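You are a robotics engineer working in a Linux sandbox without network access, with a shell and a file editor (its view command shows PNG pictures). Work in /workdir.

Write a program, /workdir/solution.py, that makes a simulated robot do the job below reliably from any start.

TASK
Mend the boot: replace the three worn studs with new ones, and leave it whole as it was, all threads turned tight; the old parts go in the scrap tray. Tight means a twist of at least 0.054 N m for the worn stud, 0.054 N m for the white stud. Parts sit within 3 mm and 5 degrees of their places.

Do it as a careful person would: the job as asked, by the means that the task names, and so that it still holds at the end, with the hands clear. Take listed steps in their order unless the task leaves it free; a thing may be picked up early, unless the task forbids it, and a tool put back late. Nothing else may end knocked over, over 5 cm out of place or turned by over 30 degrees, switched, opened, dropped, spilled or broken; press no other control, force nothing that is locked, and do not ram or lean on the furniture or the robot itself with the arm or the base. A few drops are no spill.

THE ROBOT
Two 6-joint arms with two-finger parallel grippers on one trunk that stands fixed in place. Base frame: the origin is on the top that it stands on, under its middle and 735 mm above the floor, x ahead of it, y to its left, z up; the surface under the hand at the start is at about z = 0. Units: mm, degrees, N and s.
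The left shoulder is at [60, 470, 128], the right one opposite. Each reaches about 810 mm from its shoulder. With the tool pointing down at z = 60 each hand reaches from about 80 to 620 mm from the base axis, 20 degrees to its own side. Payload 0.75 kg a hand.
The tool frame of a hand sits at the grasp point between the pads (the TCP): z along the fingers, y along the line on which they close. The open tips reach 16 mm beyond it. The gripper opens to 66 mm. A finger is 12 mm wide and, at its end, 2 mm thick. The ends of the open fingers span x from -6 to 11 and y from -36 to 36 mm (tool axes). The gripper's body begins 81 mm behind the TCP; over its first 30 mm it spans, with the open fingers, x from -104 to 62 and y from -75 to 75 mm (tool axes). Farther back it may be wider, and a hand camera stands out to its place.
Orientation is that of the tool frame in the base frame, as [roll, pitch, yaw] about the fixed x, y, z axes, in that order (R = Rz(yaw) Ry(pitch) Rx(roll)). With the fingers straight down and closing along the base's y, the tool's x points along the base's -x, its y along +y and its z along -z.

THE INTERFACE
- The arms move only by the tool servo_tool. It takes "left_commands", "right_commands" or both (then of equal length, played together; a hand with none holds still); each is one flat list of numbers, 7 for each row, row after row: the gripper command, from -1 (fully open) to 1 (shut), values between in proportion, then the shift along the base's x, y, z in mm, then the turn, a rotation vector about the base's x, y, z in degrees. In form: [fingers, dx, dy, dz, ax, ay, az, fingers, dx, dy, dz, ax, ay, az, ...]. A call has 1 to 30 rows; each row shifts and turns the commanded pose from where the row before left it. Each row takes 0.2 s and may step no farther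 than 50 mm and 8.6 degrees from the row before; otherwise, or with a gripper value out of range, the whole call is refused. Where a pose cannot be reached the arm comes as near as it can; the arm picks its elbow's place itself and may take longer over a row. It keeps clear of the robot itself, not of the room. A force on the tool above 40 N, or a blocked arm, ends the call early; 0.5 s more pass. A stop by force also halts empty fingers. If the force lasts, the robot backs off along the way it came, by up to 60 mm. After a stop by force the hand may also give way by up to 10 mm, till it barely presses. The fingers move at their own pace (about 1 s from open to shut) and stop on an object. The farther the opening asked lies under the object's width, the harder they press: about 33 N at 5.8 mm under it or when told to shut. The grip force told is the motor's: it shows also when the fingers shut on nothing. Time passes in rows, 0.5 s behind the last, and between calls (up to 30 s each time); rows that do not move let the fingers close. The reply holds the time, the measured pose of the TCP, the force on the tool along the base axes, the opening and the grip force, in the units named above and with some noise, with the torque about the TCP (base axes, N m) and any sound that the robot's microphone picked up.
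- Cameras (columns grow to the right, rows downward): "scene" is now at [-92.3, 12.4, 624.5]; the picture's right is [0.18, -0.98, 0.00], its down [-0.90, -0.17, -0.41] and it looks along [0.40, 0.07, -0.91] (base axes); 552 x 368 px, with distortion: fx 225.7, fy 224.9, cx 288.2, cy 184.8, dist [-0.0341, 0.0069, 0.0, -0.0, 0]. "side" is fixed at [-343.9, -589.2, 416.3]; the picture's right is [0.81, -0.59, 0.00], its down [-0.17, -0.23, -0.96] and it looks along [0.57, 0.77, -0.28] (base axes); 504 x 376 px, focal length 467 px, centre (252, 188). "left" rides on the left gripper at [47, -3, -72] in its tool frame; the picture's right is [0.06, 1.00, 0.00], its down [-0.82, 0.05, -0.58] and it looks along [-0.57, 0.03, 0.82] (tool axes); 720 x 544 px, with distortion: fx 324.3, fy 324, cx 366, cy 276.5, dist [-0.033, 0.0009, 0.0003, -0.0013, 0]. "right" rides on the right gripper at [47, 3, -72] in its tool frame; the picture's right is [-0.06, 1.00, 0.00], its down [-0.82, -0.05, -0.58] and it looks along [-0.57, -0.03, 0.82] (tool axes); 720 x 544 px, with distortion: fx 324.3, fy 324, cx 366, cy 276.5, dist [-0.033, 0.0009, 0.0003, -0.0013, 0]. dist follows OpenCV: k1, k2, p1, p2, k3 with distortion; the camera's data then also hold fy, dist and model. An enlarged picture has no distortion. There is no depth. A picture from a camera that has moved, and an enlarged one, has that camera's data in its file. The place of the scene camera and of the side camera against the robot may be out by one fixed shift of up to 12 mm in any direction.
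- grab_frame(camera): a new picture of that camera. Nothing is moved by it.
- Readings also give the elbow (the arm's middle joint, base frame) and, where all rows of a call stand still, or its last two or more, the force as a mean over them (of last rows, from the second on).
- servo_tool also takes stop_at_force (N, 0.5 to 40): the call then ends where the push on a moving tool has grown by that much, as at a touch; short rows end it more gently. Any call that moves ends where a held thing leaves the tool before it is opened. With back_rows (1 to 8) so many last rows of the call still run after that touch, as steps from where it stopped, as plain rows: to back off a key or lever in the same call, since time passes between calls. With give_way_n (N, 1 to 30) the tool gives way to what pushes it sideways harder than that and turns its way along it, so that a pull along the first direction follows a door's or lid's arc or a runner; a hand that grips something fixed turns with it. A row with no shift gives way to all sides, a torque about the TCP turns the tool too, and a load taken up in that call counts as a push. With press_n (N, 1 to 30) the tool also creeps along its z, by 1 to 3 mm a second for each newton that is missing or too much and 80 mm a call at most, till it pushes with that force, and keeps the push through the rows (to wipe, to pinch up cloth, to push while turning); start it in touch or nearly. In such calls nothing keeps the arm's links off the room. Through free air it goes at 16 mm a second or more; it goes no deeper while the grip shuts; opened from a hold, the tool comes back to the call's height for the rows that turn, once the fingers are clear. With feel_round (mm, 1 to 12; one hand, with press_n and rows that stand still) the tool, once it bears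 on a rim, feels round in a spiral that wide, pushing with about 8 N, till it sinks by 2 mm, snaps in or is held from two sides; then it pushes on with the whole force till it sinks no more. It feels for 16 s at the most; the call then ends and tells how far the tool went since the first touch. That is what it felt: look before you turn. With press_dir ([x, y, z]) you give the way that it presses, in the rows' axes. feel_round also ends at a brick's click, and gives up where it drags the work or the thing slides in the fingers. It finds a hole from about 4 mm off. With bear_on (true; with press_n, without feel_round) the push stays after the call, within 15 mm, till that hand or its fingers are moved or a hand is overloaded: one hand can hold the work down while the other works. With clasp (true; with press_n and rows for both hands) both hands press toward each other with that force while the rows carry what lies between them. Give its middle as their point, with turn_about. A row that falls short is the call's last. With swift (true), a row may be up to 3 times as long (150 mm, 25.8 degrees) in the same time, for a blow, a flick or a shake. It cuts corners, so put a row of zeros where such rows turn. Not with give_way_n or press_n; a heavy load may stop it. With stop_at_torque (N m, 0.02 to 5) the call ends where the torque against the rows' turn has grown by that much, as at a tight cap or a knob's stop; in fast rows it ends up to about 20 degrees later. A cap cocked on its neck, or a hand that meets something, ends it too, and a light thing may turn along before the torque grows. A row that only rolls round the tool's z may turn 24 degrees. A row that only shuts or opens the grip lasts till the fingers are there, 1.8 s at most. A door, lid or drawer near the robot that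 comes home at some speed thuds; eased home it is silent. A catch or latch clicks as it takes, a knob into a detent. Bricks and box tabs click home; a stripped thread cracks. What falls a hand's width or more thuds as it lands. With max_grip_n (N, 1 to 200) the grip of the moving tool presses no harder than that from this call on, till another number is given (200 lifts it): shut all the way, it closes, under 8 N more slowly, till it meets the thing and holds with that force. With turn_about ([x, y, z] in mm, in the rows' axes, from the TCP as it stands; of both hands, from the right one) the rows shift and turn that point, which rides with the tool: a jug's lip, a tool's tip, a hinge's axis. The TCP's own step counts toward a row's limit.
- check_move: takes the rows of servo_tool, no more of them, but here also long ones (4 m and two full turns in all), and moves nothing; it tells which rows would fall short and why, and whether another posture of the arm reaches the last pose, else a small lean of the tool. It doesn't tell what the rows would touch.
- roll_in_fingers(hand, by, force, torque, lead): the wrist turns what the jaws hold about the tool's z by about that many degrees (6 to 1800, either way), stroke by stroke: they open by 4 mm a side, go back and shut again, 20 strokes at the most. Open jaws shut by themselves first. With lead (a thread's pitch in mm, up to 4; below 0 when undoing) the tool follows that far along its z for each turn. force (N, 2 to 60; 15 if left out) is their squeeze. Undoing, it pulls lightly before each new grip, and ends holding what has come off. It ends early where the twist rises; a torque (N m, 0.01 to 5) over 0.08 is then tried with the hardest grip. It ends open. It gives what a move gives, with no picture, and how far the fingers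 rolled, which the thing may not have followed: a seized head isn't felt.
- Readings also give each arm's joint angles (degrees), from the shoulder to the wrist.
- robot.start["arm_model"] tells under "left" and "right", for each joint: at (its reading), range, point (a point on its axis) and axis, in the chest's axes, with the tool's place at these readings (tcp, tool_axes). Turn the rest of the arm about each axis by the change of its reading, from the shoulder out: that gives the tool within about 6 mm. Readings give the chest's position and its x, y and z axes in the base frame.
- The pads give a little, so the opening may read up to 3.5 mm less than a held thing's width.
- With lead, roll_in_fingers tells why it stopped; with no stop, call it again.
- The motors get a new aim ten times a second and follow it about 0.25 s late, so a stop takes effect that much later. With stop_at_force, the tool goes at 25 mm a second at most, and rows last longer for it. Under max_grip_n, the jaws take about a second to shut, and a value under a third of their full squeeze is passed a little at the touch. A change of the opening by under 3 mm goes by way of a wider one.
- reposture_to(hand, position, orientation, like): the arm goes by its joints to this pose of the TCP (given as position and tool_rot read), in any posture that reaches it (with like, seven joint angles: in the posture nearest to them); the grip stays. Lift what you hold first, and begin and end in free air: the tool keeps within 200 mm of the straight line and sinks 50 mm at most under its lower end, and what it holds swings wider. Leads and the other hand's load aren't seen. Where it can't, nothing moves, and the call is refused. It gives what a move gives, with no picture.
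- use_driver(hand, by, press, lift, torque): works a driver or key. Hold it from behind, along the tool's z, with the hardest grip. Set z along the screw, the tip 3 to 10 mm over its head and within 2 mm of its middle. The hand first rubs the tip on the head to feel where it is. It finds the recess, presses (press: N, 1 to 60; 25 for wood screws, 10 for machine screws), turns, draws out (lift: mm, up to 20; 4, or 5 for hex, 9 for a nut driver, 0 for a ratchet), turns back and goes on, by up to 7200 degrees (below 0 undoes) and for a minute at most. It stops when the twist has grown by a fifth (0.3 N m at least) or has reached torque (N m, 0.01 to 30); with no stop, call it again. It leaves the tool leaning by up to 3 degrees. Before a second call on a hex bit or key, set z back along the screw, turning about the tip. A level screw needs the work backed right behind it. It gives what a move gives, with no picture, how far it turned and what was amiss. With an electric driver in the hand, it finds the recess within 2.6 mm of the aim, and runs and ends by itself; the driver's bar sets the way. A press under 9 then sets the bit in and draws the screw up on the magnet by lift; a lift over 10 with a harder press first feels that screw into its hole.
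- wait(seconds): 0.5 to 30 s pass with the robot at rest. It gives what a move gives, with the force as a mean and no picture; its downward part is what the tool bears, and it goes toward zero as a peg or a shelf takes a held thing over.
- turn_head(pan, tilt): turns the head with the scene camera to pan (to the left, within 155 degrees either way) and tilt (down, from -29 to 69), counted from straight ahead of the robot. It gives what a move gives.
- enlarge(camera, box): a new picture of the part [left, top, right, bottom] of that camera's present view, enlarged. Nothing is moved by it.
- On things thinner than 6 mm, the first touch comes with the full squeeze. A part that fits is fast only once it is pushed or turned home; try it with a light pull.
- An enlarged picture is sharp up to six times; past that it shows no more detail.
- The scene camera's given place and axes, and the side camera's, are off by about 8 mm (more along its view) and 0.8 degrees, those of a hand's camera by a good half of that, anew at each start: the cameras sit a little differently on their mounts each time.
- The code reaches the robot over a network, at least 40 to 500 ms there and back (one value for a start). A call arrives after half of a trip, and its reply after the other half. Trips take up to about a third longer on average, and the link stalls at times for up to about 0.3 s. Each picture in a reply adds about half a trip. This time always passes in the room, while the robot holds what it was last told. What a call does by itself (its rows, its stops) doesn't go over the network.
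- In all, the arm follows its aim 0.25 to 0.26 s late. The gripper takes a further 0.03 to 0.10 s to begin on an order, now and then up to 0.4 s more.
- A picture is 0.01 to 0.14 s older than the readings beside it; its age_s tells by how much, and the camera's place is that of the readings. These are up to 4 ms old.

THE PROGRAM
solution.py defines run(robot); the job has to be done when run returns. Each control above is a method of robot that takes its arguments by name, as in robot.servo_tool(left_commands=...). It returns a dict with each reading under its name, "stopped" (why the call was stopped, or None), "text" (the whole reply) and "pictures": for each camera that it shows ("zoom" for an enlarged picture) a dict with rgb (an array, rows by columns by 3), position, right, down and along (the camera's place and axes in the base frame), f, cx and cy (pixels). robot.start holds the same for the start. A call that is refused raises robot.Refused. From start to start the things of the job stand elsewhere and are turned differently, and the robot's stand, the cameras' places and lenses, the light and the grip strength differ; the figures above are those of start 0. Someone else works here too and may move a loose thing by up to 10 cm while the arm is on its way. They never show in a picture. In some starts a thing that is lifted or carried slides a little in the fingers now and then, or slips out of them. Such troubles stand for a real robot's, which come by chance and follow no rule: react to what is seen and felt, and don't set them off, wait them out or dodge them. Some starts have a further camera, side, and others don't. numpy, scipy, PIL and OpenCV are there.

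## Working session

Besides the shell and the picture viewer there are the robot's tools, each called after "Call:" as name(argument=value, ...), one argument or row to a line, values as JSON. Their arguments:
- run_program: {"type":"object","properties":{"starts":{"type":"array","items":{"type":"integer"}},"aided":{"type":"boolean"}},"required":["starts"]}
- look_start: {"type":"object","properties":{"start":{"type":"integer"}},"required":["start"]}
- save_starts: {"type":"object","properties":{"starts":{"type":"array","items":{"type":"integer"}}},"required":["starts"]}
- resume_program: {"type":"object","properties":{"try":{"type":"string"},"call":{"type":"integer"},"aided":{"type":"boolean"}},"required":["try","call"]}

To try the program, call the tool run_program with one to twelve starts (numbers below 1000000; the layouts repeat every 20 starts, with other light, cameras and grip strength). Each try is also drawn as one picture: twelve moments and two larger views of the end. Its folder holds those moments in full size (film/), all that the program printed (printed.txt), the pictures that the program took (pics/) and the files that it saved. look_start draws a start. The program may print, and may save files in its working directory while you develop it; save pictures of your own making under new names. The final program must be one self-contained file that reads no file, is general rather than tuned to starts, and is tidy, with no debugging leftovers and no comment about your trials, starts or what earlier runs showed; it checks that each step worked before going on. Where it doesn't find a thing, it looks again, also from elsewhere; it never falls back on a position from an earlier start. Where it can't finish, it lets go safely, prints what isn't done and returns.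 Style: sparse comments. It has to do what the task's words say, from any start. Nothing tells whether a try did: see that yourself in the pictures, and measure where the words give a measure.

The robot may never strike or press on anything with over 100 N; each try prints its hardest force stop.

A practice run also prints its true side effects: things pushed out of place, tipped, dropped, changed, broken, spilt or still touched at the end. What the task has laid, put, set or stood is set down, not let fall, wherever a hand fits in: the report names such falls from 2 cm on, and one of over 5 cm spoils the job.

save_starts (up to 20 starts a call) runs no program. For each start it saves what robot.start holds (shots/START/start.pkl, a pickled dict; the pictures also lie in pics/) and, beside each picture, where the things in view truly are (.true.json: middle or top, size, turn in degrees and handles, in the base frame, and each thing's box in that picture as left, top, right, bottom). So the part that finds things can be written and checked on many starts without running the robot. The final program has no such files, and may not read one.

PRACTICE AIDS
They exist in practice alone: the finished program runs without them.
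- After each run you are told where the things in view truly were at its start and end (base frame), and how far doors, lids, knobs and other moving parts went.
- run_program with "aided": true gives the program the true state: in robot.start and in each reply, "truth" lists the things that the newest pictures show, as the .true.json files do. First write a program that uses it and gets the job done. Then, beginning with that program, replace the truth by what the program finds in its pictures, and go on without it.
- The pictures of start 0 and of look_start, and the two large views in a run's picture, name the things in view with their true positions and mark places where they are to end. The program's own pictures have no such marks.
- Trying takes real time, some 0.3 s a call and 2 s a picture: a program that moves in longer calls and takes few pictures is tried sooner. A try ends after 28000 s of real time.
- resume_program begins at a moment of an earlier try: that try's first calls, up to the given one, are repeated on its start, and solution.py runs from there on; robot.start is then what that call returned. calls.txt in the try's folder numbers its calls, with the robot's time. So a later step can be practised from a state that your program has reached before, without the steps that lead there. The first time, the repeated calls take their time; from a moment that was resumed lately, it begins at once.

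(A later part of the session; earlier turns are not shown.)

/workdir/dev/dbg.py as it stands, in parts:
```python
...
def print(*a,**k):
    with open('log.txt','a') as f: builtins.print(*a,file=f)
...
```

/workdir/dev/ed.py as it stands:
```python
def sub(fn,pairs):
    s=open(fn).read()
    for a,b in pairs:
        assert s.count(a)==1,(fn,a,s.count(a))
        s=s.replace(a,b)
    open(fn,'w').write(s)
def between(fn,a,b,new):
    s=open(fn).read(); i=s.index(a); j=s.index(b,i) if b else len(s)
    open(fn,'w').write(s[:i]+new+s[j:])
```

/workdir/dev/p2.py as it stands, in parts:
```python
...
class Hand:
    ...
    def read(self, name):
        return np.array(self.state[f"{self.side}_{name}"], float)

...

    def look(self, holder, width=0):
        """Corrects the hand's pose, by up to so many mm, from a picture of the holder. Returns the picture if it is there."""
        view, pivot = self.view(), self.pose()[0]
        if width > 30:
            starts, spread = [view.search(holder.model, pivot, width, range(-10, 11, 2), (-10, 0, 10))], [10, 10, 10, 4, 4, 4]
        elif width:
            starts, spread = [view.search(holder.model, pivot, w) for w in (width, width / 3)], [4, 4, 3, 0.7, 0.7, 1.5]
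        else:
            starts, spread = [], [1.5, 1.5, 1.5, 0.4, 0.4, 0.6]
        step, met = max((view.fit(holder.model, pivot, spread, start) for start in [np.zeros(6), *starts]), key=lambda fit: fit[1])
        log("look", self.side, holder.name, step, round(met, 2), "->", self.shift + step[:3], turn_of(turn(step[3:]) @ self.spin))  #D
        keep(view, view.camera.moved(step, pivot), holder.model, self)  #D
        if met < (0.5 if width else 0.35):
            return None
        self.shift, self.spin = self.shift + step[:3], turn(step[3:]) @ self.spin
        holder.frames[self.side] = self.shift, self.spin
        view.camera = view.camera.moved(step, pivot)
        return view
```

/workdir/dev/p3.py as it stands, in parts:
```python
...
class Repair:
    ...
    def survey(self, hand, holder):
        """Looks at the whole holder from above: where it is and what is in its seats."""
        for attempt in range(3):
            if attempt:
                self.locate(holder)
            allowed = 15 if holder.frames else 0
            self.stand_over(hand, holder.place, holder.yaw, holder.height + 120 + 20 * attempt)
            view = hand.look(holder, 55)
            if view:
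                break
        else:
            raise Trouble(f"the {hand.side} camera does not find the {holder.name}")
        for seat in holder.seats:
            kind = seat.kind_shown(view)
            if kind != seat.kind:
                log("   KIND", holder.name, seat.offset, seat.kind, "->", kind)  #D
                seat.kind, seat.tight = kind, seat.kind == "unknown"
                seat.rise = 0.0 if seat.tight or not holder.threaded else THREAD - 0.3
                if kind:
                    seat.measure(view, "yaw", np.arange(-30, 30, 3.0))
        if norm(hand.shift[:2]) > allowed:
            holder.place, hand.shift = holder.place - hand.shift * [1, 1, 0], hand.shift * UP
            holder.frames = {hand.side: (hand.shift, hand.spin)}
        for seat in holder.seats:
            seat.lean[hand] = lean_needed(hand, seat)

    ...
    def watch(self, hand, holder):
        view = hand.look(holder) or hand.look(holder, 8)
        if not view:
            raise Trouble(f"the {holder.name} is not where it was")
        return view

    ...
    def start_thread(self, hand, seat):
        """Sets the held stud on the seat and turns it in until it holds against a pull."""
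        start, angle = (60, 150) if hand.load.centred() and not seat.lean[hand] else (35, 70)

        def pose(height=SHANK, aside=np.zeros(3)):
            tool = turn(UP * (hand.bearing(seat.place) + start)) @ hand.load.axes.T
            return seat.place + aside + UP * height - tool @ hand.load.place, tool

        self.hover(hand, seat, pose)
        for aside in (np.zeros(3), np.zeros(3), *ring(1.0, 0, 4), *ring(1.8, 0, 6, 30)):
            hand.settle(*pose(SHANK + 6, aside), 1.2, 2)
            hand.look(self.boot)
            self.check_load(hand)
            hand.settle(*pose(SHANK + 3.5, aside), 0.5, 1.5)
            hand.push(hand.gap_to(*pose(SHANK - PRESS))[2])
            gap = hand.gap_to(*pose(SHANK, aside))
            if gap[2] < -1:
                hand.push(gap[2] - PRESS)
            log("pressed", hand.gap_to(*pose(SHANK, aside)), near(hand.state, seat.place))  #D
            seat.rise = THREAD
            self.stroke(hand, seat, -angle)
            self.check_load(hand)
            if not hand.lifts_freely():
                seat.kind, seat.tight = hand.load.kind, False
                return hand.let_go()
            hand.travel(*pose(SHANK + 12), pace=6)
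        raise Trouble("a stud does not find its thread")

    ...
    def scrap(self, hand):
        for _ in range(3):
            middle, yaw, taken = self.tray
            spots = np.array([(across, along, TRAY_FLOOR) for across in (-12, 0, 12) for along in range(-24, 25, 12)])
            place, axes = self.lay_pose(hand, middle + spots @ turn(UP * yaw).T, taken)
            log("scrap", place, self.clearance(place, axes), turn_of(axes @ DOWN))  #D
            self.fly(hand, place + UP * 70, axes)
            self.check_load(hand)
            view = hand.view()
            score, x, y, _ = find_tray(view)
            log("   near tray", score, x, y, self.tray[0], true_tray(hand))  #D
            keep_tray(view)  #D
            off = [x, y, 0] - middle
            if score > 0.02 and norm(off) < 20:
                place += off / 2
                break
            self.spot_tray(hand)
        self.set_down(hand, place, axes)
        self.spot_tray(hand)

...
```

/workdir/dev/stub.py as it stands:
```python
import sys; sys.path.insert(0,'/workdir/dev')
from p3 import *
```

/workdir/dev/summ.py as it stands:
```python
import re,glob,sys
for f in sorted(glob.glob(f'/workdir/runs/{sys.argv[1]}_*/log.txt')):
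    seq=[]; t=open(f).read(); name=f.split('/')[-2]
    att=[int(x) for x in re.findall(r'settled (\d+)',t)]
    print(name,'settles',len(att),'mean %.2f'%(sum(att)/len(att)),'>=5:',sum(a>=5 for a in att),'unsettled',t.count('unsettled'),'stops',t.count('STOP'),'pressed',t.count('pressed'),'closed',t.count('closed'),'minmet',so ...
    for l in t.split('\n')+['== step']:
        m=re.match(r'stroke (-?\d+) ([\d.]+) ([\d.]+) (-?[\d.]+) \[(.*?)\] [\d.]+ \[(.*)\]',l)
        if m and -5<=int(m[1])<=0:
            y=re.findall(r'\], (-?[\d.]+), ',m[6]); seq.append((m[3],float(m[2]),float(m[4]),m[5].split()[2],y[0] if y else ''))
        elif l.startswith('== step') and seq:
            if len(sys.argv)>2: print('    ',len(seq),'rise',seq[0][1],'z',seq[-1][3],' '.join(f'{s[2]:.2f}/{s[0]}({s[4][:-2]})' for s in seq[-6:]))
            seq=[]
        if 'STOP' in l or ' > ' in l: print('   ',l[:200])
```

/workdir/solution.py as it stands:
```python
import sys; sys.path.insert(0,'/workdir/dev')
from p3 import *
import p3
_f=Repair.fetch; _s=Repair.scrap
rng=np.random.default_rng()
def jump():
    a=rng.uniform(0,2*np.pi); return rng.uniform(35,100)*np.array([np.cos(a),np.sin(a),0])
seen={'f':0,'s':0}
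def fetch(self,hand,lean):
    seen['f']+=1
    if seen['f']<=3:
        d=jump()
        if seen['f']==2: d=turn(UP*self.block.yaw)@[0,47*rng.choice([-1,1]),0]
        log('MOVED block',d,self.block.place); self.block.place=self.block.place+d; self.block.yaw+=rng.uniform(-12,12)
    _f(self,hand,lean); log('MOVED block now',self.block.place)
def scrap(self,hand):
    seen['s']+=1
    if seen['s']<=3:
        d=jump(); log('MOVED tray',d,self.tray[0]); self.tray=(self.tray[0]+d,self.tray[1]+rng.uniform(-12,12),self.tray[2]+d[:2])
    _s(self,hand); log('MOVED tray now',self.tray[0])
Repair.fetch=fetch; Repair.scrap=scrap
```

Call:
run_program(
  starts=[123,124,125,126,128,130],
  aided=true,
)

```text
start 123: the program ran to its end; ended at 1155 s after 600 calls; force stops 0; side effects: none; picture: runs/037_start123/film.png
truly, at the start (base frame, mm): white stud middle [197.0, -161.0, 31.0], turned -90.0 degrees; white stud middle [236.0, -48.0, 140.0], turned -90.0 degrees; white stud middle [178.0, 10.0, 140.0], turned -90.0 degrees; white stud middle [197.0, -208.0, 31.0], turned -90.0 degrees; white stud middle [197.0, -255.0, 31.0], turned -90.0 degrees; white stud middle [228.0, 140.0, 140.0], turned -90.0 degrees; worn stud middle [184.0, -48.0, 137.0], turned -90.0 degrees; worn stud middle [236.0, 10.0, 137.0], turned -90.0 degrees; worn stud middle [185.0, 140.0, 137.0], turned -90.0 degrees; scrap tray top [207.0, 287.0, 12.0], turned -87.0 degrees; boot stand middle [207.0, 42.0, 71.0], turned -90.0 degrees; stud leaflet middle [470.0, 40.0, 133.0], turned -97.0 degrees; red work board middle [207.0, 42.0, 4.0], turned -90.0 degrees; stud block middle [197.0, -208.0, 16.0], turned -90.0 degrees; scrap tray middle [207.0, 287.0,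 19.0], turned -87.0 degrees
truly, at the end (base frame, mm): white stud middle [235.0, 10.0, 140.0], turned -116.0 degrees; white stud middle [235.0, -48.0, 140.0], turned -90.0 degrees; white stud middle [177.0, 10.0, 140.0], turned -90.0 degrees; white stud middle [183.0, -48.0, 140.0], turned 70.0 degrees; white stud middle [185.0, 140.0, 140.0], turned 167.0 degrees; white stud middle [228.0, 140.0, 140.0], turned -90.0 degrees; worn stud middle [219.0, 289.0, 21.0], turned 98.0 degrees; worn stud middle [197.0, 307.0, 21.0], turned 103.0 degrees; worn stud middle [193.0, 274.0, 21.0], turned 113.0 degrees; scrap tray top [207.0, 287.0, 12.0], turned -87.0 degrees; scrap tray middle [207.0, 287.0, 19.0], turned -87.0 degrees; stud block middle [197.0, -208.0, 16.0], turned -90.0 degrees; boot stand middle [206.0, 42.0, 71.0], turned -90.0 degrees
Done: three new studs are tight, the worn ones lie in the tray.

start 124: the program ran to its end; ended at 979 s after 579 calls; force stops 0; side effects: none; picture: runs/037_start124/film.png
truly, at the start (base frame, mm): white stud middle [197.0, -161.0, 31.0], turned -90.0 degrees; white stud middle [236.0, -48.0, 140.0], turned -90.0 degrees; white stud middle [178.0, 10.0, 140.0], turned -90.0 degrees; white stud middle [197.0, -208.0, 31.0], turned -90.0 degrees; white stud middle [197.0, -255.0, 31.0], turned -90.0 degrees; white stud middle [228.0, 140.0, 140.0], turned -90.0 degrees; worn stud middle [184.0, -48.0, 137.0], turned -90.0 degrees; worn stud middle [236.0, 10.0, 137.0], turned -90.0 degrees; worn stud middle [185.0, 140.0, 137.0], turned -90.0 degrees; scrap tray top [207.0, 287.0, 12.0], turned -87.0 degrees; boot stand middle [207.0, 42.0, 71.0], turned -90.0 degrees; stud block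 middle [197.0, -208.0, 16.0], turned -90.0 degrees; red work board middle [207.0, 42.0, 4.0], turned -90.0 degrees; stud leaflet middle [501.0, 75.0, 133.0], turned -101.0 degrees; scrap tray middle [207.0, 287.0, 19.0], turned -87.0 degrees
truly, at the end (base frame, mm): white stud middle [236.0, 9.0, 140.0], turned -118.0 degrees; white stud middle [236.0, -49.0, 140.0], turned -90.0 degrees; white stud middle [178.0, 10.0, 140.0], turned -90.0 degrees; white stud middle [184.0, -48.0, 140.0], turned -174.0 degrees; white stud middle [185.0, 140.0, 140.0], turned 165.0 degrees; white stud middle [228.0, 139.0, 140.0], turned -90.0 degrees; worn stud middle [194.0, 274.0, 21.0], turned 111.0 degrees; worn stud middle [193.0, 317.0, 20.0], turned 106.0 degrees; worn stud middle [216.0, 303.0, 21.0], turned 104.0 degrees; scrap tray top [207.0, 287.0, 12.0], turned -87.0 degrees; scrap tray middle [207.0, 287.0, 19.0], turned -87.0 degrees; stud block middle [197.0, -208.0, 16.0], turned -90.0 degrees; boot stand middle [207.0, 42.0, 71.0], turned -90.0 degrees; stud leaflet middle [501.0, 75.0, 133.0], turned -101.0 degrees
Done: three new studs are tight, the worn ones lie in the tray.

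start 125: the program ran to its end; ended at 998 s after 605 calls; force stops 0; side effects: none; picture: runs/037_start125/film.png
truly, at the start (base frame, mm): white stud middle [197.0, -161.0, 31.0], turned -90.0 degrees; white stud middle [236.0, -48.0, 140.0], turned -90.0 degrees; white stud middle [178.0, 10.0, 140.0], turned -90.0 degrees; white stud middle [197.0, -208.0, 31.0], turned -90.0 degrees; white stud middle [197.0, -255.0, 31.0], turned -90.0 degrees; white stud middle [228.0, 140.0, 140.0], turned -90.0 degrees; worn stud middle [184.0, -48.0, 137.0], turned -90.0 degrees; worn stud middle [236.0, 10.0, 137.0], turned -90.0 degrees; worn stud middle [185.0, 140.0, 137.0], turned -90.0 degrees; scrap tray top [207.0, 287.0, 12.0], turned -87.0 degrees; boot stand middle [207.0, 42.0, 71.0], turned -90.0 degrees; stud block middle [197.0, -208.0, 16.0], turned -90.0 degrees; stud leaflet middle [484.0, -8.0, 133.0], turned -73.0 degrees; scrap tray middle [207.0, 287.0, 19.0], turned -87.0 degrees; red work board middle [207.0, 42.0, 4.0], turned -90.0 degrees
truly, at the end (base frame, mm): white stud middle [235.0, 10.0, 140.0], turned -118.0 degrees; white stud middle [235.0, -48.0, 140.0], turned -90.0 degrees; white stud middle [177.0, 10.0, 140.0], turned -90.0 degrees; white stud middle [183.0, -48.0, 140.0], turned 50.0 degrees; white stud middle [185.0, 140.0, 140.0], turned 162.0 degrees; white stud middle [228.0, 140.0, 140.0], turned -90.0 degrees; worn stud middle [216.0, 283.0, 21.0], turned 99.0 degrees; worn stud middle [196.0, 313.0, 21.0], turned 99.0 degrees; worn stud middle [198.0, 268.0, 21.0], turned 18.0 degrees; scrap tray top [207.0, 287.0, 12.0], turned -87.0 degrees; scrap tray middle [207.0, 287.0, 19.0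], turned -87.0 degrees; stud block middle [197.0, -208.0, 16.0], turned -90.0 degrees; boot stand middle [206.0, 42.0, 71.0], turned -90.0 degrees
Done: three new studs are tight, the worn ones lie in the tray.

start 126: the program ran to its end; ended at 987 s after 593 calls; force stops 0; side effects: none; picture: runs/037_start126/film.png
truly, at the start (base frame, mm): white stud middle [197.0, -161.0, 31.0], turned -90.0 degrees; white stud middle [236.0, -48.0, 140.0], turned -90.0 degrees; white stud middle [178.0, 10.0, 140.0], turned -90.0 degrees; white stud middle [197.0, -208.0, 31.0], turned -90.0 degrees; white stud middle [197.0, -255.0, 31.0], turned -90.0 degrees; white stud middle [228.0, 140.0, 140.0], turned -90.0 degrees; worn stud middle [184.0, -48.0, 137.0], turned -90.0 degrees; worn stud middle [236.0, 10.0, 137.0], turned -90.0 degrees; worn stud middle [185.0, 140.0, 137.0], turned -90.0 degrees; scrap tray top [207.0, 287.0, 12.0], turned -87.0 degrees; boot stand middle [207.0, 42.0, 71.0], turned -90.0 degrees; stud leaflet middle [467.0, -65.0, 133.0], turned -98.0 degrees; stud block middle [197.0, -208.0, 16.0], turned -90.0 degrees; scrap tray middle [207.0, 287.0, 19.0], turned -87.0 degrees; red work board middle [207.0, 42.0, 4.0], turned -90.0 degrees
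truly, at the end (base frame, mm): white stud middle [236.0, 10.0, 140.0], turned -114.0 degrees; white stud middle [236.0, -48.0, 140.0], turned -90.0 degrees; white stud middle [178.0, 10.0, 140.0], turned -90.0 degrees; white stud middle [184.0, -48.0, 140.0], turned 130.0 degrees; white stud middle [185.0, 140.0, 140.0], turned 160.0 degrees; white stud middle [228.0, 140.0, 140.0], turned -90.0 degrees; worn stud middle [219.0, 282.0, 21.0], turned 95.0 degrees; worn stud middle [196.0, 312.0, 21.0], turned 96.0 degrees; worn stud middle [195.0, 280.0, 21.0], turned 106.0 degrees; scrap tray top [207.0, 287.0, 12.0], turned -87.0 degrees; scrap tray middle [207.0, 287.0, 19.0], turned -87.0 degrees; stud block middle [197.0, -208.0, 16.0], turned -90.0 degrees; boot stand middle [207.0, 42.0, 71.0], turned -90.0 degrees; stud leaflet middle [467.0, -65.0, 133.0], turned -98.0 degrees
Done: three new studs are tight, the worn ones lie in the tray.

start 128: the program ran to its end; ended at 993 s after 577 calls; force stops 0; side effects: none; picture: runs/037_start128/film.png
truly, at the start (base frame, mm): white stud middle [197.0, -161.0, 31.0], turned -90.0 degrees; white stud middle [236.0, -48.0, 140.0], turned -90.0 degrees; white stud middle [178.0, 10.0, 140.0], turned -90.0 degrees; white stud middle [197.0, -208.0, 31.0], turned -90.0 degrees; white stud middle [197.0, -255.0, 31.0], turned -90.0 degrees; white stud middle [228.0, 140.0, 140.0], turned -90.0 degrees; worn stud middle [184.0, -48.0, 137.0], turned -90.0 degrees; worn stud middle [236.0, 10.0, 137.0], turned -90.0 degrees; worn stud middle [185.0, 140.0, 137.0], turned -90.0 degrees; scrap tray top [207.0, 287.0, 12.0], turned -87.0 degrees; boot stand middle [207.0, 42.0,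 71.0], turned -90.0 degrees; stud leaflet middle [467.0, 107.0, 133.0], turned -86.0 degrees; stud block middle [197.0, -208.0, 16.0], turned -90.0 degrees; red work board middle [207.0, 42.0, 4.0], turned -90.0 degrees; scrap tray middle [207.0, 287.0, 19.0], turned -87.0 degrees
truly, at the end (base frame, mm): white stud middle [236.0, 11.0, 140.0], turned -115.0 degrees; white stud middle [235.0, -47.0, 140.0], turned -90.0 degrees; white stud middle [178.0, 11.0, 140.0], turned -90.0 degrees; white stud middle [185.0, 141.0, 140.0], turned 162.0 degrees; white stud middle [183.0, -47.0, 140.0], turned 112.0 degrees; white stud middle [228.0, 141.0, 140.0], turned -90.0 degrees; worn stud middle [223.0, 270.0, 21.0], turned 100.0 degrees; worn stud middle [193.0, 312.0, 21.0], turned 100.0 degrees; worn stud middle [220.0, 307.0, 21.0], turned 104.0 degrees; scrap tray top [207.0, 287.0, 12.0], turned -87.0 degrees; scrap tray middle [207.0, 287.0, 19.0], turned -87.0 degrees; stud block middle [197.0, -208.0, 16.0], turned -90.0 degrees; stud leaflet middle [467.0, 107.0, 133.0], turned -86.0 degrees; boot stand middle [207.0, 43.0, 71.0], turned -90.0 degrees
Done: three new studs are tight, the worn ones lie in the tray.

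start 130: the program ran to its end; ended at 1037 s after 605 calls; force stops 0; side effects: none; picture: runs/037_start130/film.png
truly, at the start (base frame, mm): white stud middle [247.0, -161.0, 31.0], turned -90.0 degrees; white stud middle [286.0, -48.0, 140.0], turned -90.0 degrees; white stud middle [228.0, 10.0, 140.0], turned -90.0 degrees; white stud middle [247.0, -208.0, 31.0], turned -90.0 degrees; white stud middle [247.0, -255.0, 31.0], turned -90.0 degrees; white stud middle [278.0, 140.0, 140.0], turned -90.0 degrees; worn stud middle [234.0, -48.0, 137.0], turned -90.0 degrees; worn stud middle [286.0, 10.0, 137.0], turned -90.0 degrees; worn stud middle [235.0, 140.0, 137.0], turned -90.0 degrees; scrap tray top [257.0, 287.0, 12.0], turned -87.0 degrees; boot stand middle [257.0, 42.0, 71.0], turned -90.0 degrees; red work board middle [257.0, 42.0, 4.0], turned -90.0 degrees; stud block middle [247.0, -208.0, 16.0], turned -90.0 degrees; scrap tray middle [257.0, 287.0, 19.0], turned -87.0 degrees; stud leaflet middle [571.0, 167.0, 133.0], turned -88.0 degrees
truly, at the end (base frame, mm): white stud middle [286.0, 10.0, 140.0], turned -121.0 degrees; white stud middle [286.0, -48.0, 140.0], turned -90.0 degrees; white stud middle [228.0, 10.0, 140.0], turned -90.0 degrees; white stud middle [234.0, -48.0, 140.0], turned -179.0 degrees; white stud middle [236.0, 140.0, 140.0], turned 155.0 degrees; white stud middle [279.0, 140.0, 140.0], turned -90.0 degrees; worn stud middle [257.0, 308.0, 20.0], turned 168.0 degrees; worn stud middle [241.0, 325.0, 20.0], turned 115.0 degrees; worn stud middle [267.0, 282.0, 21.0], turned 108.0 degrees; scrap tray top [256.0, 289.0, 12.0], turned -87.0 degrees; scrap tray middle [256.0, 289.0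, 19.0], turned -87.0 degrees; stud block middle [247.0, -208.0, 16.0], turned -90.0 degrees; stud leaflet middle [571.0, 167.0, 133.0], turned -88.0 degrees; boot stand middle [257.0, 42.0, 71.0], turned -90.0 degrees
Done: three new studs are tight, the worn ones lie in the tray.
```

```bash
cd /workdir; python3 dev/summ.py 037; for s in 123 124 125 126 128 130; do echo == $s; grep -E "MOVED|^tray|near tray|^locate|Trouble|stud block|KIND stud" runs/037_start$s/log.txt | cut -c1-150 | awk '/MOVED/{p=1} p' | grep -vE "look right stud block \[ ?-?[0-2]\.[0-9]* +-?[0-2]\." ; done | head -150
```

```text
037_start123 settles 102 mean 1.04 >=5: 3 unsettled 0 stops 0 pressed 4 closed 40 minmet [0.23, 0.58, 0.61]
037_start124 settles 100 mean 1.03 >=5: 4 unsettled 0 stops 0 pressed 4 closed 39 minmet [0.5, 0.57, 0.61]
037_start125 settles 102 mean 1.12 >=5: 3 unsettled 0 stops 0 pressed 4 closed 40 minmet [0.48, 0.5, 0.53]
037_start126 settles 102 mean 0.97 >=5: 3 unsettled 0 stops 0 pressed 4 closed 40 minmet [0.22, 0.32, 0.55]
037_start128 settles 102 mean 0.90 >=5: 2 unsettled 0 stops 0 pressed 4 closed 40 minmet [0.5, 0.55, 0.56]
037_start130 settles 107 mean 0.94 >=5: 2 unsettled 0 stops 0 pressed 4 closed 42 minmet [0.62, 0.67, 0.67]
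== 123
MOVED tray [ 11.12 -54.92   0.  ] [203. 282.   0.]
   near tray 0.2 200.0 282.0 [214.12 227.08   0.  ] [([207.0, 287.0, 19.0], -87.0)]
tray 0.71 203.0 282.0 3.0 [([207.0, 287.0, 19.0], -87.0)]
   near tray 0.05 404.0 141.0 [203. 282.   0.] [([207.0, 287.0, 19.0], -87.0)]
tray 0.7 203.0 285.0 3.0 [([207.0, 287.0, 19.0], -87.0)]
   near tray 0.06 410.0 144.0 [203. 285.   0.] [([207.0, 287.0, 19.0], -87.0)]
tray 0.72 203.0 282.0 3.0 [([207.0, 287.0, 19.0], -87.0)]
tray 0.67 200.0 285.0 3.0 [([207.0, 287.0, 19.0], -87.0)]
MOVED tray now [200. 285.   0.]
MOVED tray [77.58 -4.91  0.  ] [200. 285.   0.]
   near tray 0.11 203.0 279.0 [277.58 280.09   0.  ] [([207.0, 287.0, 19.0], -87.0)]
tray 0.03 329.0 171.0 0.0 [([207.0, 287.0, 19.0], -87.0)]
tray 0.64 200.0 282.0 3.0 [([207.0, 287.0, 19.0], -87.0)]
   near tray 0.19 197.0 288.0 [200. 282.   0.] [([207.0, 287.0, 19.0], -87.0)]
tray 0.61 197.0 285.0 6.0 [([207.0, 287.0, 19.0], -87.0)]
MOVED tray now [197. 285.   0.]
MOVED tray [ 23.27 -95.4    0.  ] [197. 285.   0.]
   near tray 0.05 203.0 279.0 [220.27 189.6    0.  ] [([207.0, 287.0, 19.0], -87.0)]
tray 0.61 206.0 288.0 0.0 [([207.0, 287.0, 19.0], -87.0)]
tray 0.59 203.0 285.0 3.0 [([207.0, 287.0, 19.0], -87.0)]
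   near tray 0.2 200.0 288.0 [203. 285.   0.] [([207.0, 287.0, 19.0], -87.0)]
tray 0.47 203.0 285.0 3.0 [([207.0, 287.0, 19.0], -87.0)]
MOVED tray now [203. 285.   0.]
MOVED block [-67.6  -34.38   0.  ] [ 195.17 -203.95   24.  ]
look right stud block [  1.28 -11.46  -8.51  -4.68   0.01  -1.79] 0.23 -> [  1.28 -11.46  -6.41] [-5.57 -1.41 -1.36]
locate [[   0.63  197.   -222.      0.  ]]
look right stud block [  2.34 -17.36  -2.04  -0.06  -0.27   1.14] 0.97 -> [  2.34 -17.36   0.06] [-0.92 -1.74  1.51]
MOVED block now [ 194.66 -204.64   24.  ]
MOVED block [  0. -47.   0.] [ 194.66 -204.64   24.  ]
look right stud block [  5.33 -46.96  -1.73   0.37   0.18   3.78] 0.93 -> [  5.47 -47.7   -0.28] [-0.6  -0.6   4.55]
look right stud block [-4.08  1.56  1.1  -0.52  0.16  0.22] 0.98 -> [-4.08  1.56  0.82] [-1.12 -0.42  4.78]
MOVED block now [ 189.19 -203.94   24.  ]
MOVED block [ 39.16 -36.12   0.  ] [ 189.19 -203.94   24.  ]
look right stud block [ 30.64 -33.39  -0.16  -0.43  -1.5   -0.87] 0.94 -> [ 31.91 -34.66   1.77] [-1.77 -2.04  0.73]
look right stud block [ 3.02  0.11 -1.79  0.04  0.11  0.3 ] 0.96 -> [ 3.02  0.11 -0.02] [-1.72 -1.94  1.04]
MOVED block now [ 196.43 -205.4    24.  ]
== 124
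MOVED tray [ 43.45 -34.66   0.  ] [203. 288.   0.]
   near tray 0.19 206.0 291.0 [246.45 253.34   0.  ] [([207.0, 287.0, 19.0], -87.0)]
tray 0.1 206.0 288.0 6.0 [([207.0, 287.0, 19.0], -87.0)]
tray 0.58 200.0 291.0 3.0 [([207.0, 287.0, 19.0], -87.0)]
   near tray 0.05 200.0 297.0 [200. 291.   0.] [([207.0, 287.0, 19.0], -87.0)]
tray 0.62 200.0 288.0 3.0 [([207.0, 287.0, 19.0], -87.0)]
MOVED tray now [200. 288.   0.]
MOVED tray [ 63.44 -17.41   0.  ] [200. 288.   0.]
   near tray 0.09 203.0 285.0 [263.44 270.59   0.  ] [([207.0, 287.0, 19.0], -87.0)]
tray 0.04 203.0 291.0 3.0 [([207.0, 287.0, 19.0], -87.0)]
tray 0.67 197.0 291.0 3.0 [([207.0, 287.0, 19.0], -87.0)]
   near tray 0.2 200.0 291.0 [197. 291.   0.] [([207.0, 287.0, 19.0], -87.0)]
tray 0.5 200.0 291.0 3.0 [([207.0, 287.0, 19.0], -87.0)]
MOVED tray now [200. 291.   0.]
MOVED tray [24.99 87.97  0.  ] [200. 291.   0.]
   near tray 0.3 200.0 300.0 [224.99 378.97   0.  ] [([207.0, 287.0, 19.0], -87.0)]
tray 0.54 197.0 291.0 3.0 [([207.0, 287.0, 19.0], -87.0)]
tray 0.5 200.0 291.0 3.0 [([207.0, 287.0, 19.0], -87.0)]
   near tray 0.16 200.0 297.0 [200. 291.   0.] [([207.0, 287.0, 19.0], -87.0)]
tray 0.51 200.0 294.0 3.0 [([207.0, 287.0, 19.0], -87.0)]
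MOVED tray now [200. 294.   0.]
MOVED block [-14.83  36.18   0.  ] [ 194.16 -204.67   24.  ]
look right stud block [-7.88 37.09 -1.31 -0.74 -0.13 -8.64] 0.87 -> [-7.88 37.09 -0.57] [ -2.36  -1.12 -12.2 ]
look right stud block [-13.97   2.6   -0.21   0.37   0.14   0.62] 0.79 -> [-13.97   2.6   -0.78] [ -2.    -0.95 -11.58]
MOVED block now [ 187.21 -205.59   24.  ]
MOVED block [ 8.07 46.3   0.  ] [ 187.21 -205.59   24.  ]
look right stud block [ 0.38 46.4  -2.01 -0.13  0.62  2.75] 0.97 -> [-0.38 47.24 -0.6 ] [-2.23 -1.34 -0.12]
MOVED block now [ 195.65 -206.53   24.  ]
MOVED block [-23.37 -43.83   0.  ] [ 195.65 -206.53   24.  ]
look right stud block [-21.5  -45.71  -0.09  -0.18   0.65  -1.35] 1.0 -> [-20.92 -45.69   0.73] [-2.04 -0.47 -3.58]
MOVED block now [ 193.21 -204.67   24.  ]
== 125
MOVED tray [-34.64 -30.18   0.  ] [209. 288.   0.]
   near tray 0.05 359.0 144.0 [174.36 257.82   0.  ] [([207.0, 287.0, 19.0], -87.0)]
tray 0.55 206.0 288.0 6.0 [([207.0, 287.0, 19.0], -87.0)]
   near tray 0.04 368.0 138.0 [206. 288.   0.] [([207.0, 287.0, 19.0], -87.0)]
tray 0.68 209.0 291.0 3.0 [([207.0, 287.0, 19.0], -87.0)]
   near tray 0.06 368.0 144.0 [209. 291.   0.] [([207.0, 287.0, 19.0], -87.0)]
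tray 0.69 209.0 291.0 3.0 [([207.0, 287.0, 19.0], -87.0)]
tray 0.63 209.0 288.0 3.0 [([207.0, 287.0, 19.0], -87.0)]
MOVED tray now [209. 288.   0.]
MOVED tray [42.51 -1.28  0.  ] [209. 288.   0.]
   near tray 0.13 212.0 291.0 [251.51 286.72   0.  ] [([207.0, 287.0, 19.0], -87.0)]
tray 0.07 212.0 300.0 0.0 [([207.0, 287.0, 19.0], -87.0)]
tray 0.63 206.0 294.0 3.0 [([207.0, 287.0, 19.0], -87.0)]
   near tray 0.11 206.0 294.0 [206. 294.   0.] [([207.0, 287.0, 19.0], -87.0)]
tray 0.57 206.0 294.0 3.0 [([207.0, 287.0, 19.0], -87.0)]
MOVED tray now [206. 294.   0.]
MOVED tray [-16.12 -59.48   0.  ] [206. 294.   0.]
   near tray 0.1 209.0 288.0 [189.88 234.52   0.  ] [([207.0, 287.0, 19.0], -87.0)]
tray 0.6 209.0 294.0 3.0 [([207.0, 287.0, 19.0], -87.0)]
   near tray 0.12 212.0 291.0 [209. 294.   0.] [([207.0, 287.0, 19.0], -87.0)]
tray 0.55 209.0 294.0 3.0 [([207.0, 287.0, 19.0], -87.0)]
MOVED tray now [209. 294.   0.]
MOVED block [  9.42 -68.93   0.  ] [ 203.26 -209.31   24.  ]
look right stud block [ 12.69 -17.24  -0.96   0.67  -0.91   6.72] 0.56 -> [ 12.69 -17.24   1.78] [1.48 1.15 5.37]
look right stud block [-1.22 -4.11 -1.06  0.42 -0.36 -0.41] 0.53 -> [-1.22 -4.11  0.72] [1.88 0.77 4.97]
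MOVED block now [ 199.99 -261.     24.  ]
MOVED block [-6.63 46.53  0.  ] [ 199.99 -261.     24.  ]
look right stud block [-6.18 -4.51 -0.58 -0.67  0.12  8.33] 0.82 -> [-6.16 -3.8   1.81] [0.85 2.54 6.46]
   KIND stud block [  0.  -47.1   0. ] new -> None
   KIND stud block [0. 0. 0.] None -> new
MOVED block now [ 193.36 -214.47   24.  ]
MOVED block [-36.61 -28.58   0.  ] [ 193.36 -214.47   24.  ]
look right stud block [-41.89 -34.35  -0.28  -0.96  -0.33   1.84] 1.0 -> [-42.15 -33.9    2.18] [ 0.45  2.76 -0.44]
MOVED block now [ 198.9  -209.14   24.  ]
== 126
MOVED tray [51.79 12.57  0.  ] [209. 285.   0.]
   near tray 0.24 212.0 297.0 [260.79 297.57   0.  ] [([207.0, 287.0, 19.0], -87.0)]
tray 0.07 218.0 300.0 0.0 [([207.0, 287.0, 19.0], -87.0)]
tray 0.61 209.0 291.0 3.0 [([207.0, 287.0, 19.0], -87.0)]
   near tray 0.04 212.0 294.0 [209. 291.   0.] [([207.0, 287.0, 19.0], -87.0)]
tray 0.67 209.0 291.0 3.0 [([207.0, 287.0, 19.0], -87.0)]
MOVED tray now [209. 291.   0.]
MOVED tray [-36.42 -25.91   0.  ] [209. 291.   0.]
   near tray 0.03 410.0 129.0 [172.58 265.09   0.  ] [([207.0, 287.0, 19.0], -87.0)]
tray 0.6 209.0 294.0 3.0 [([207.0, 287.0, 19.0], -87.0)]
   near tray 0.15 212.0 294.0 [209. 294.   0.] [([207.0, 287.0, 19.0], -87.0)]
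tray 0.66 212.0 294.0 6.0 [([207.0, 287.0, 19.0], -87.0)]
MOVED tray now [212. 294.   0.]
MOVED tray [ 66.16 -34.88   0.  ] [212. 294.   0.]
   near tray 0.37 212.0 291.0 [278.16 259.12   0.  ] [([207.0, 287.0, 19.0], -87.0)]
tray 0.03 320.0 51.0 -90.0 [([207.0, 287.0, 19.0], -87.0)]
tray 0.69 209.0 294.0 3.0 [([207.0, 287.0, 19.0], -87.0)]
   near tray 0.17 209.0 294.0 [209. 294.   0.] [([207.0, 287.0, 19.0], -87.0)]
tray 0.53 209.0 294.0 3.0 [([207.0, 287.0, 19.0], -87.0)]
MOVED tray now [209. 294.   0.]
MOVED block [55.8  44.86  0.  ] [ 200.62 -209.98   24.  ]
look right stud block [12.29 29.95 17.9   8.56 -1.68 -8.32] 0.22 -> [12.29 29.95 20.22] [10.32 -2.18 -5.42]
locate [[   0.6  212.  -201.     0. ]]
look right stud block [10.9   9.01 -1.14 -0.42 -0.71 -0.4 ] 0.99 -> [10.9   9.01  1.18] [ 1.39 -0.85  2.51]
MOVED block now [ 201.1  -210.01   24.  ]
MOVED block [ 0. 47.  0.] [ 201.1  -210.01   24.  ]
look right stud block [ 4.7  45.47 -2.48 -1.02 -1.9  -5.01] 0.98 -> [ 4.   46.42  0.82] [ 0.9  -0.96 -2.33]
MOVED block now [ 197.09 -209.43   24.  ]
MOVED block [-53.98  82.91   0.  ] [ 197.09 -209.43   24.  ]
look right stud block [  6.82 -10.36  -1.61  -1.52  -2.55  -7.31] 0.32 -> [  5.66 -10.11   0.79] [-0.85 -0.5  -4.59]
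locate [[   0.68  212.   -198.      0.  ]]
look right stud block [12.65 11.39 -0.84  0.87 -2.72 -0.23] 1.0 -> [11.49 11.64  1.56] [ 1.41 -0.7   2.54]
MOVED block now [ 200.51 -209.64   24.  ]
== 128
MOVED tray [-49.38   5.43   0.  ] [209. 291.   0.]
   near tray 0.02 209.0 297.0 [159.62 296.43   0.  ] [([207.0, 287.0, 19.0], -87.0)]
tray 0.31 206.0 294.0 3.0 [([207.0, 287.0, 19.0], -87.0)]
tray 0.73 206.0 294.0 6.0 [([207.0, 287.0, 19.0], -87.0)]
   near tray 0.03 206.0 297.0 [206. 294.   0.] [([207.0, 287.0, 19.0], -87.0)]
tray 0.7 206.0 297.0 3.0 [([207.0, 287.0, 19.0], -87.0)]
MOVED tray now [206. 297.   0.]
MOVED tray [-2.61 63.37  0.  ] [206. 297.   0.]
   near tray 0.02 296.0 237.0 [203.39 360.37   0.  ] [([207.0, 287.0, 19.0], -87.0)]
tray 0.8 212.0 303.0 0.0 [([207.0, 287.0, 19.0], -87.0)]
   near tray 0.09 206.0 297.0 [212. 303.   0.] [([207.0, 287.0, 19.0], -87.0)]
```

```bash
cd /workdir; grep -E "MOVED tray|^tray|near tray|^scrap|scrap count" runs/037_start130/log.txt | cut -c1-150; echo; python3 - <<'E'
import re,glob,numpy as np
# first looks of surveys: those followed by colour lines for all seats
for name,n in (('stud block',3),('boot',6)):
    v=[]
    for f in sorted(glob.glob('/workdir/runs/03[56]_*/log.txt')):
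        t=open(f).read()
        v+=[float(m[1]) for m in re.finditer(r'look \w+ '+name+r' \[.*?\] ([\d.]+) ->.*\n.*pic.*\n(?:   colour.*\n(?:   KIND.*\n)?){2,}',t)]
    print(name,len(v),np.sort(v)[:20])
v=[]
for f in sorted(glob.glob('/workdir/runs/03[56]_*/log.txt')):
    t=open(f).read()
    for m in re.finditer(r'near tray ([\d.]+) (\S+) (\S+) \[(.*?)\]',t):
        p=np.array(m[4].split(),float); v.append((float(m[1]),np.hypot(float(m[2])-p[0],float(m[3])-p[1])))
v=np.array(v); print(len(v),(v[:,1]>20).sum(),np.sort(v[:,0])[:30],np.sort(v[:,1]).round()[-20:])
E
```

```text
tray 0.74 254.0 282.0 3.0 [([257.0, 287.0, 19.0], -87.0)]
   scrap count 0
MOVED tray [ 70.92 -35.59   0.  ] [254. 282.   0.]
scrap [313.23 270.33  40.2 ] 40.41 [  0.     0.   -66.15]
   near tray 0.1 260.0 282.0 [324.92 246.41   0.  ] [([257.0, 287.0, 19.0], -87.0)]
tray 0.03 260.0 291.0 0.0 [([257.0, 287.0, 19.0], -87.0)]
tray 0.75 254.0 288.0 3.0 [([257.0, 287.0, 19.0], -87.0)]
   scrap count 0
scrap [240.34 311.39  40.64] 63.59 [  0.     0.   -38.95]
   near tray 0.09 251.0 294.0 [254. 288.   0.] [([257.0, 287.0, 19.0], -87.0)]
tray 0.74 254.0 291.0 3.0 [([256.0, 289.0, 19.0], -87.0)]
   scrap count 1
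MOVED tray now [254. 291.   0.]
MOVED tray [-84.37  43.69   0.  ] [254. 291.   0.]
scrap [157.19 309.29  39.74] 39.71 [  4.17   9.28 -55.81]
   near tray 0.0 224.0 402.0 [169.63 334.69   0.  ] [([256.0, 289.0, 19.0], -87.0)]
tray 0.03 479.0 279.0 81.0 [([256.0, 289.0, 19.0], -87.0)]
tray 0.65 248.0 285.0 6.0 [([256.0, 289.0, 19.0], -87.0)]
   scrap count 1
scrap [259.14 297.55  40.66] 48.48 [  0.     0.   -37.92]
   near tray 0.24 248.0 288.0 [248. 285.   0.] [([256.0, 289.0, 19.0], -87.0)]
tray 0.65 251.0 285.0 3.0 [([256.0, 289.0, 19.0], -87.0)]
   scrap count 2
MOVED tray now [251. 285.   0.]
MOVED tray [ -8.03 -72.19   0.  ] [251. 285.   0.]
scrap [237.72 235.63  40.58] 4.94 [  0.     0.   -36.97]
   near tray 0.25 251.0 291.0 [242.97 212.81   0.  ] [([256.0, 289.0, 19.0], -87.0)]
tray 0.56 254.0 291.0 3.0 [([256.0, 289.0, 19.0], -87.0)]
tray 0.64 254.0 291.0 3.0 [([256.0, 289.0, 19.0], -87.0)]
   scrap count 2
scrap [267.09 278.99  40.44] 31.58 [  0.     0.   -41.74]
   near tray 0.21 251.0 291.0 [254. 291.   0.] [([256.0, 289.0, 19.0], -87.0)]
tray 0.56 254.0 291.0 3.0 [([256.0, 289.0, 19.0], -87.0)]
   scrap count 3
MOVED tray now [254. 291.   0.]

stud block 93 [0.79 0.81 0.82 0.82 0.82 0.82 0.85 0.86 0.86 0.87 0.88 0.88 0.89 0.89
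 0.89 0.9  0.9  0.9  0.9  0.91]
boot 79 [0.81 0.82 0.83 0.83 0.83 0.83 0.84 0.84 0.84 0.84 0.85 0.85 0.85 0.85
 0.86 0.86 0.86 0.87 0.87 0.87]
79 13 [0.02 0.02 0.03 0.03 0.03 0.03 0.04 0.04 0.04 0.05 0.05 0.06 0.06 0.06
 0.06 0.06 0.06 0.06 0.07 0.07 0.08 0.08 0.08 0.09 0.1  0.11 0.11 0.12
 0.12 0.12] [ 11.  12.  12.  12.  12.  12.  13. 184. 186. 189. 199. 201. 201. 205.
 206. 209. 211. 236. 251. 253.]
```

```bash
cd /workdir/dev; python3 - <<'E'
from ed import *
sub('p2.py',[('def look(self, holder, width=0):','def look(self, holder, width=0, least=0.5):'),
 ('if met < (0.5 if width else 0.35):','if met < least:')])
sub('p3.py',[('view = hand.look(holder, 55)','view = hand.look(holder, 55, least=0.7 - 0.1 * attempt)'),
 ('view = hand.look(holder) or hand.look(holder, 8)','view = hand.look(holder, least=0.35) or hand.look(holder, 8)'),
 ('            hand.look(self.boot)\n','            hand.look(self.boot, least=0.35)\n'),
 ('for across in (-12, 0, 12) for along in range(-24, 25, 12)])','for across in (-10, 0, 10) for along in range(-20, 21, 10)])')])
E
grep -n "\.look(" p3.py; cp stub.py ../solution.py
```

```text
113:            view = hand.look(holder, 55, least=0.7 - 0.1 * attempt)
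141:            view = hand.look(seat.holder, 16)
155:        view = hand.look(holder, least=0.35) or hand.look(holder, 8)
312:            hand.look(self.boot, least=0.35)
```

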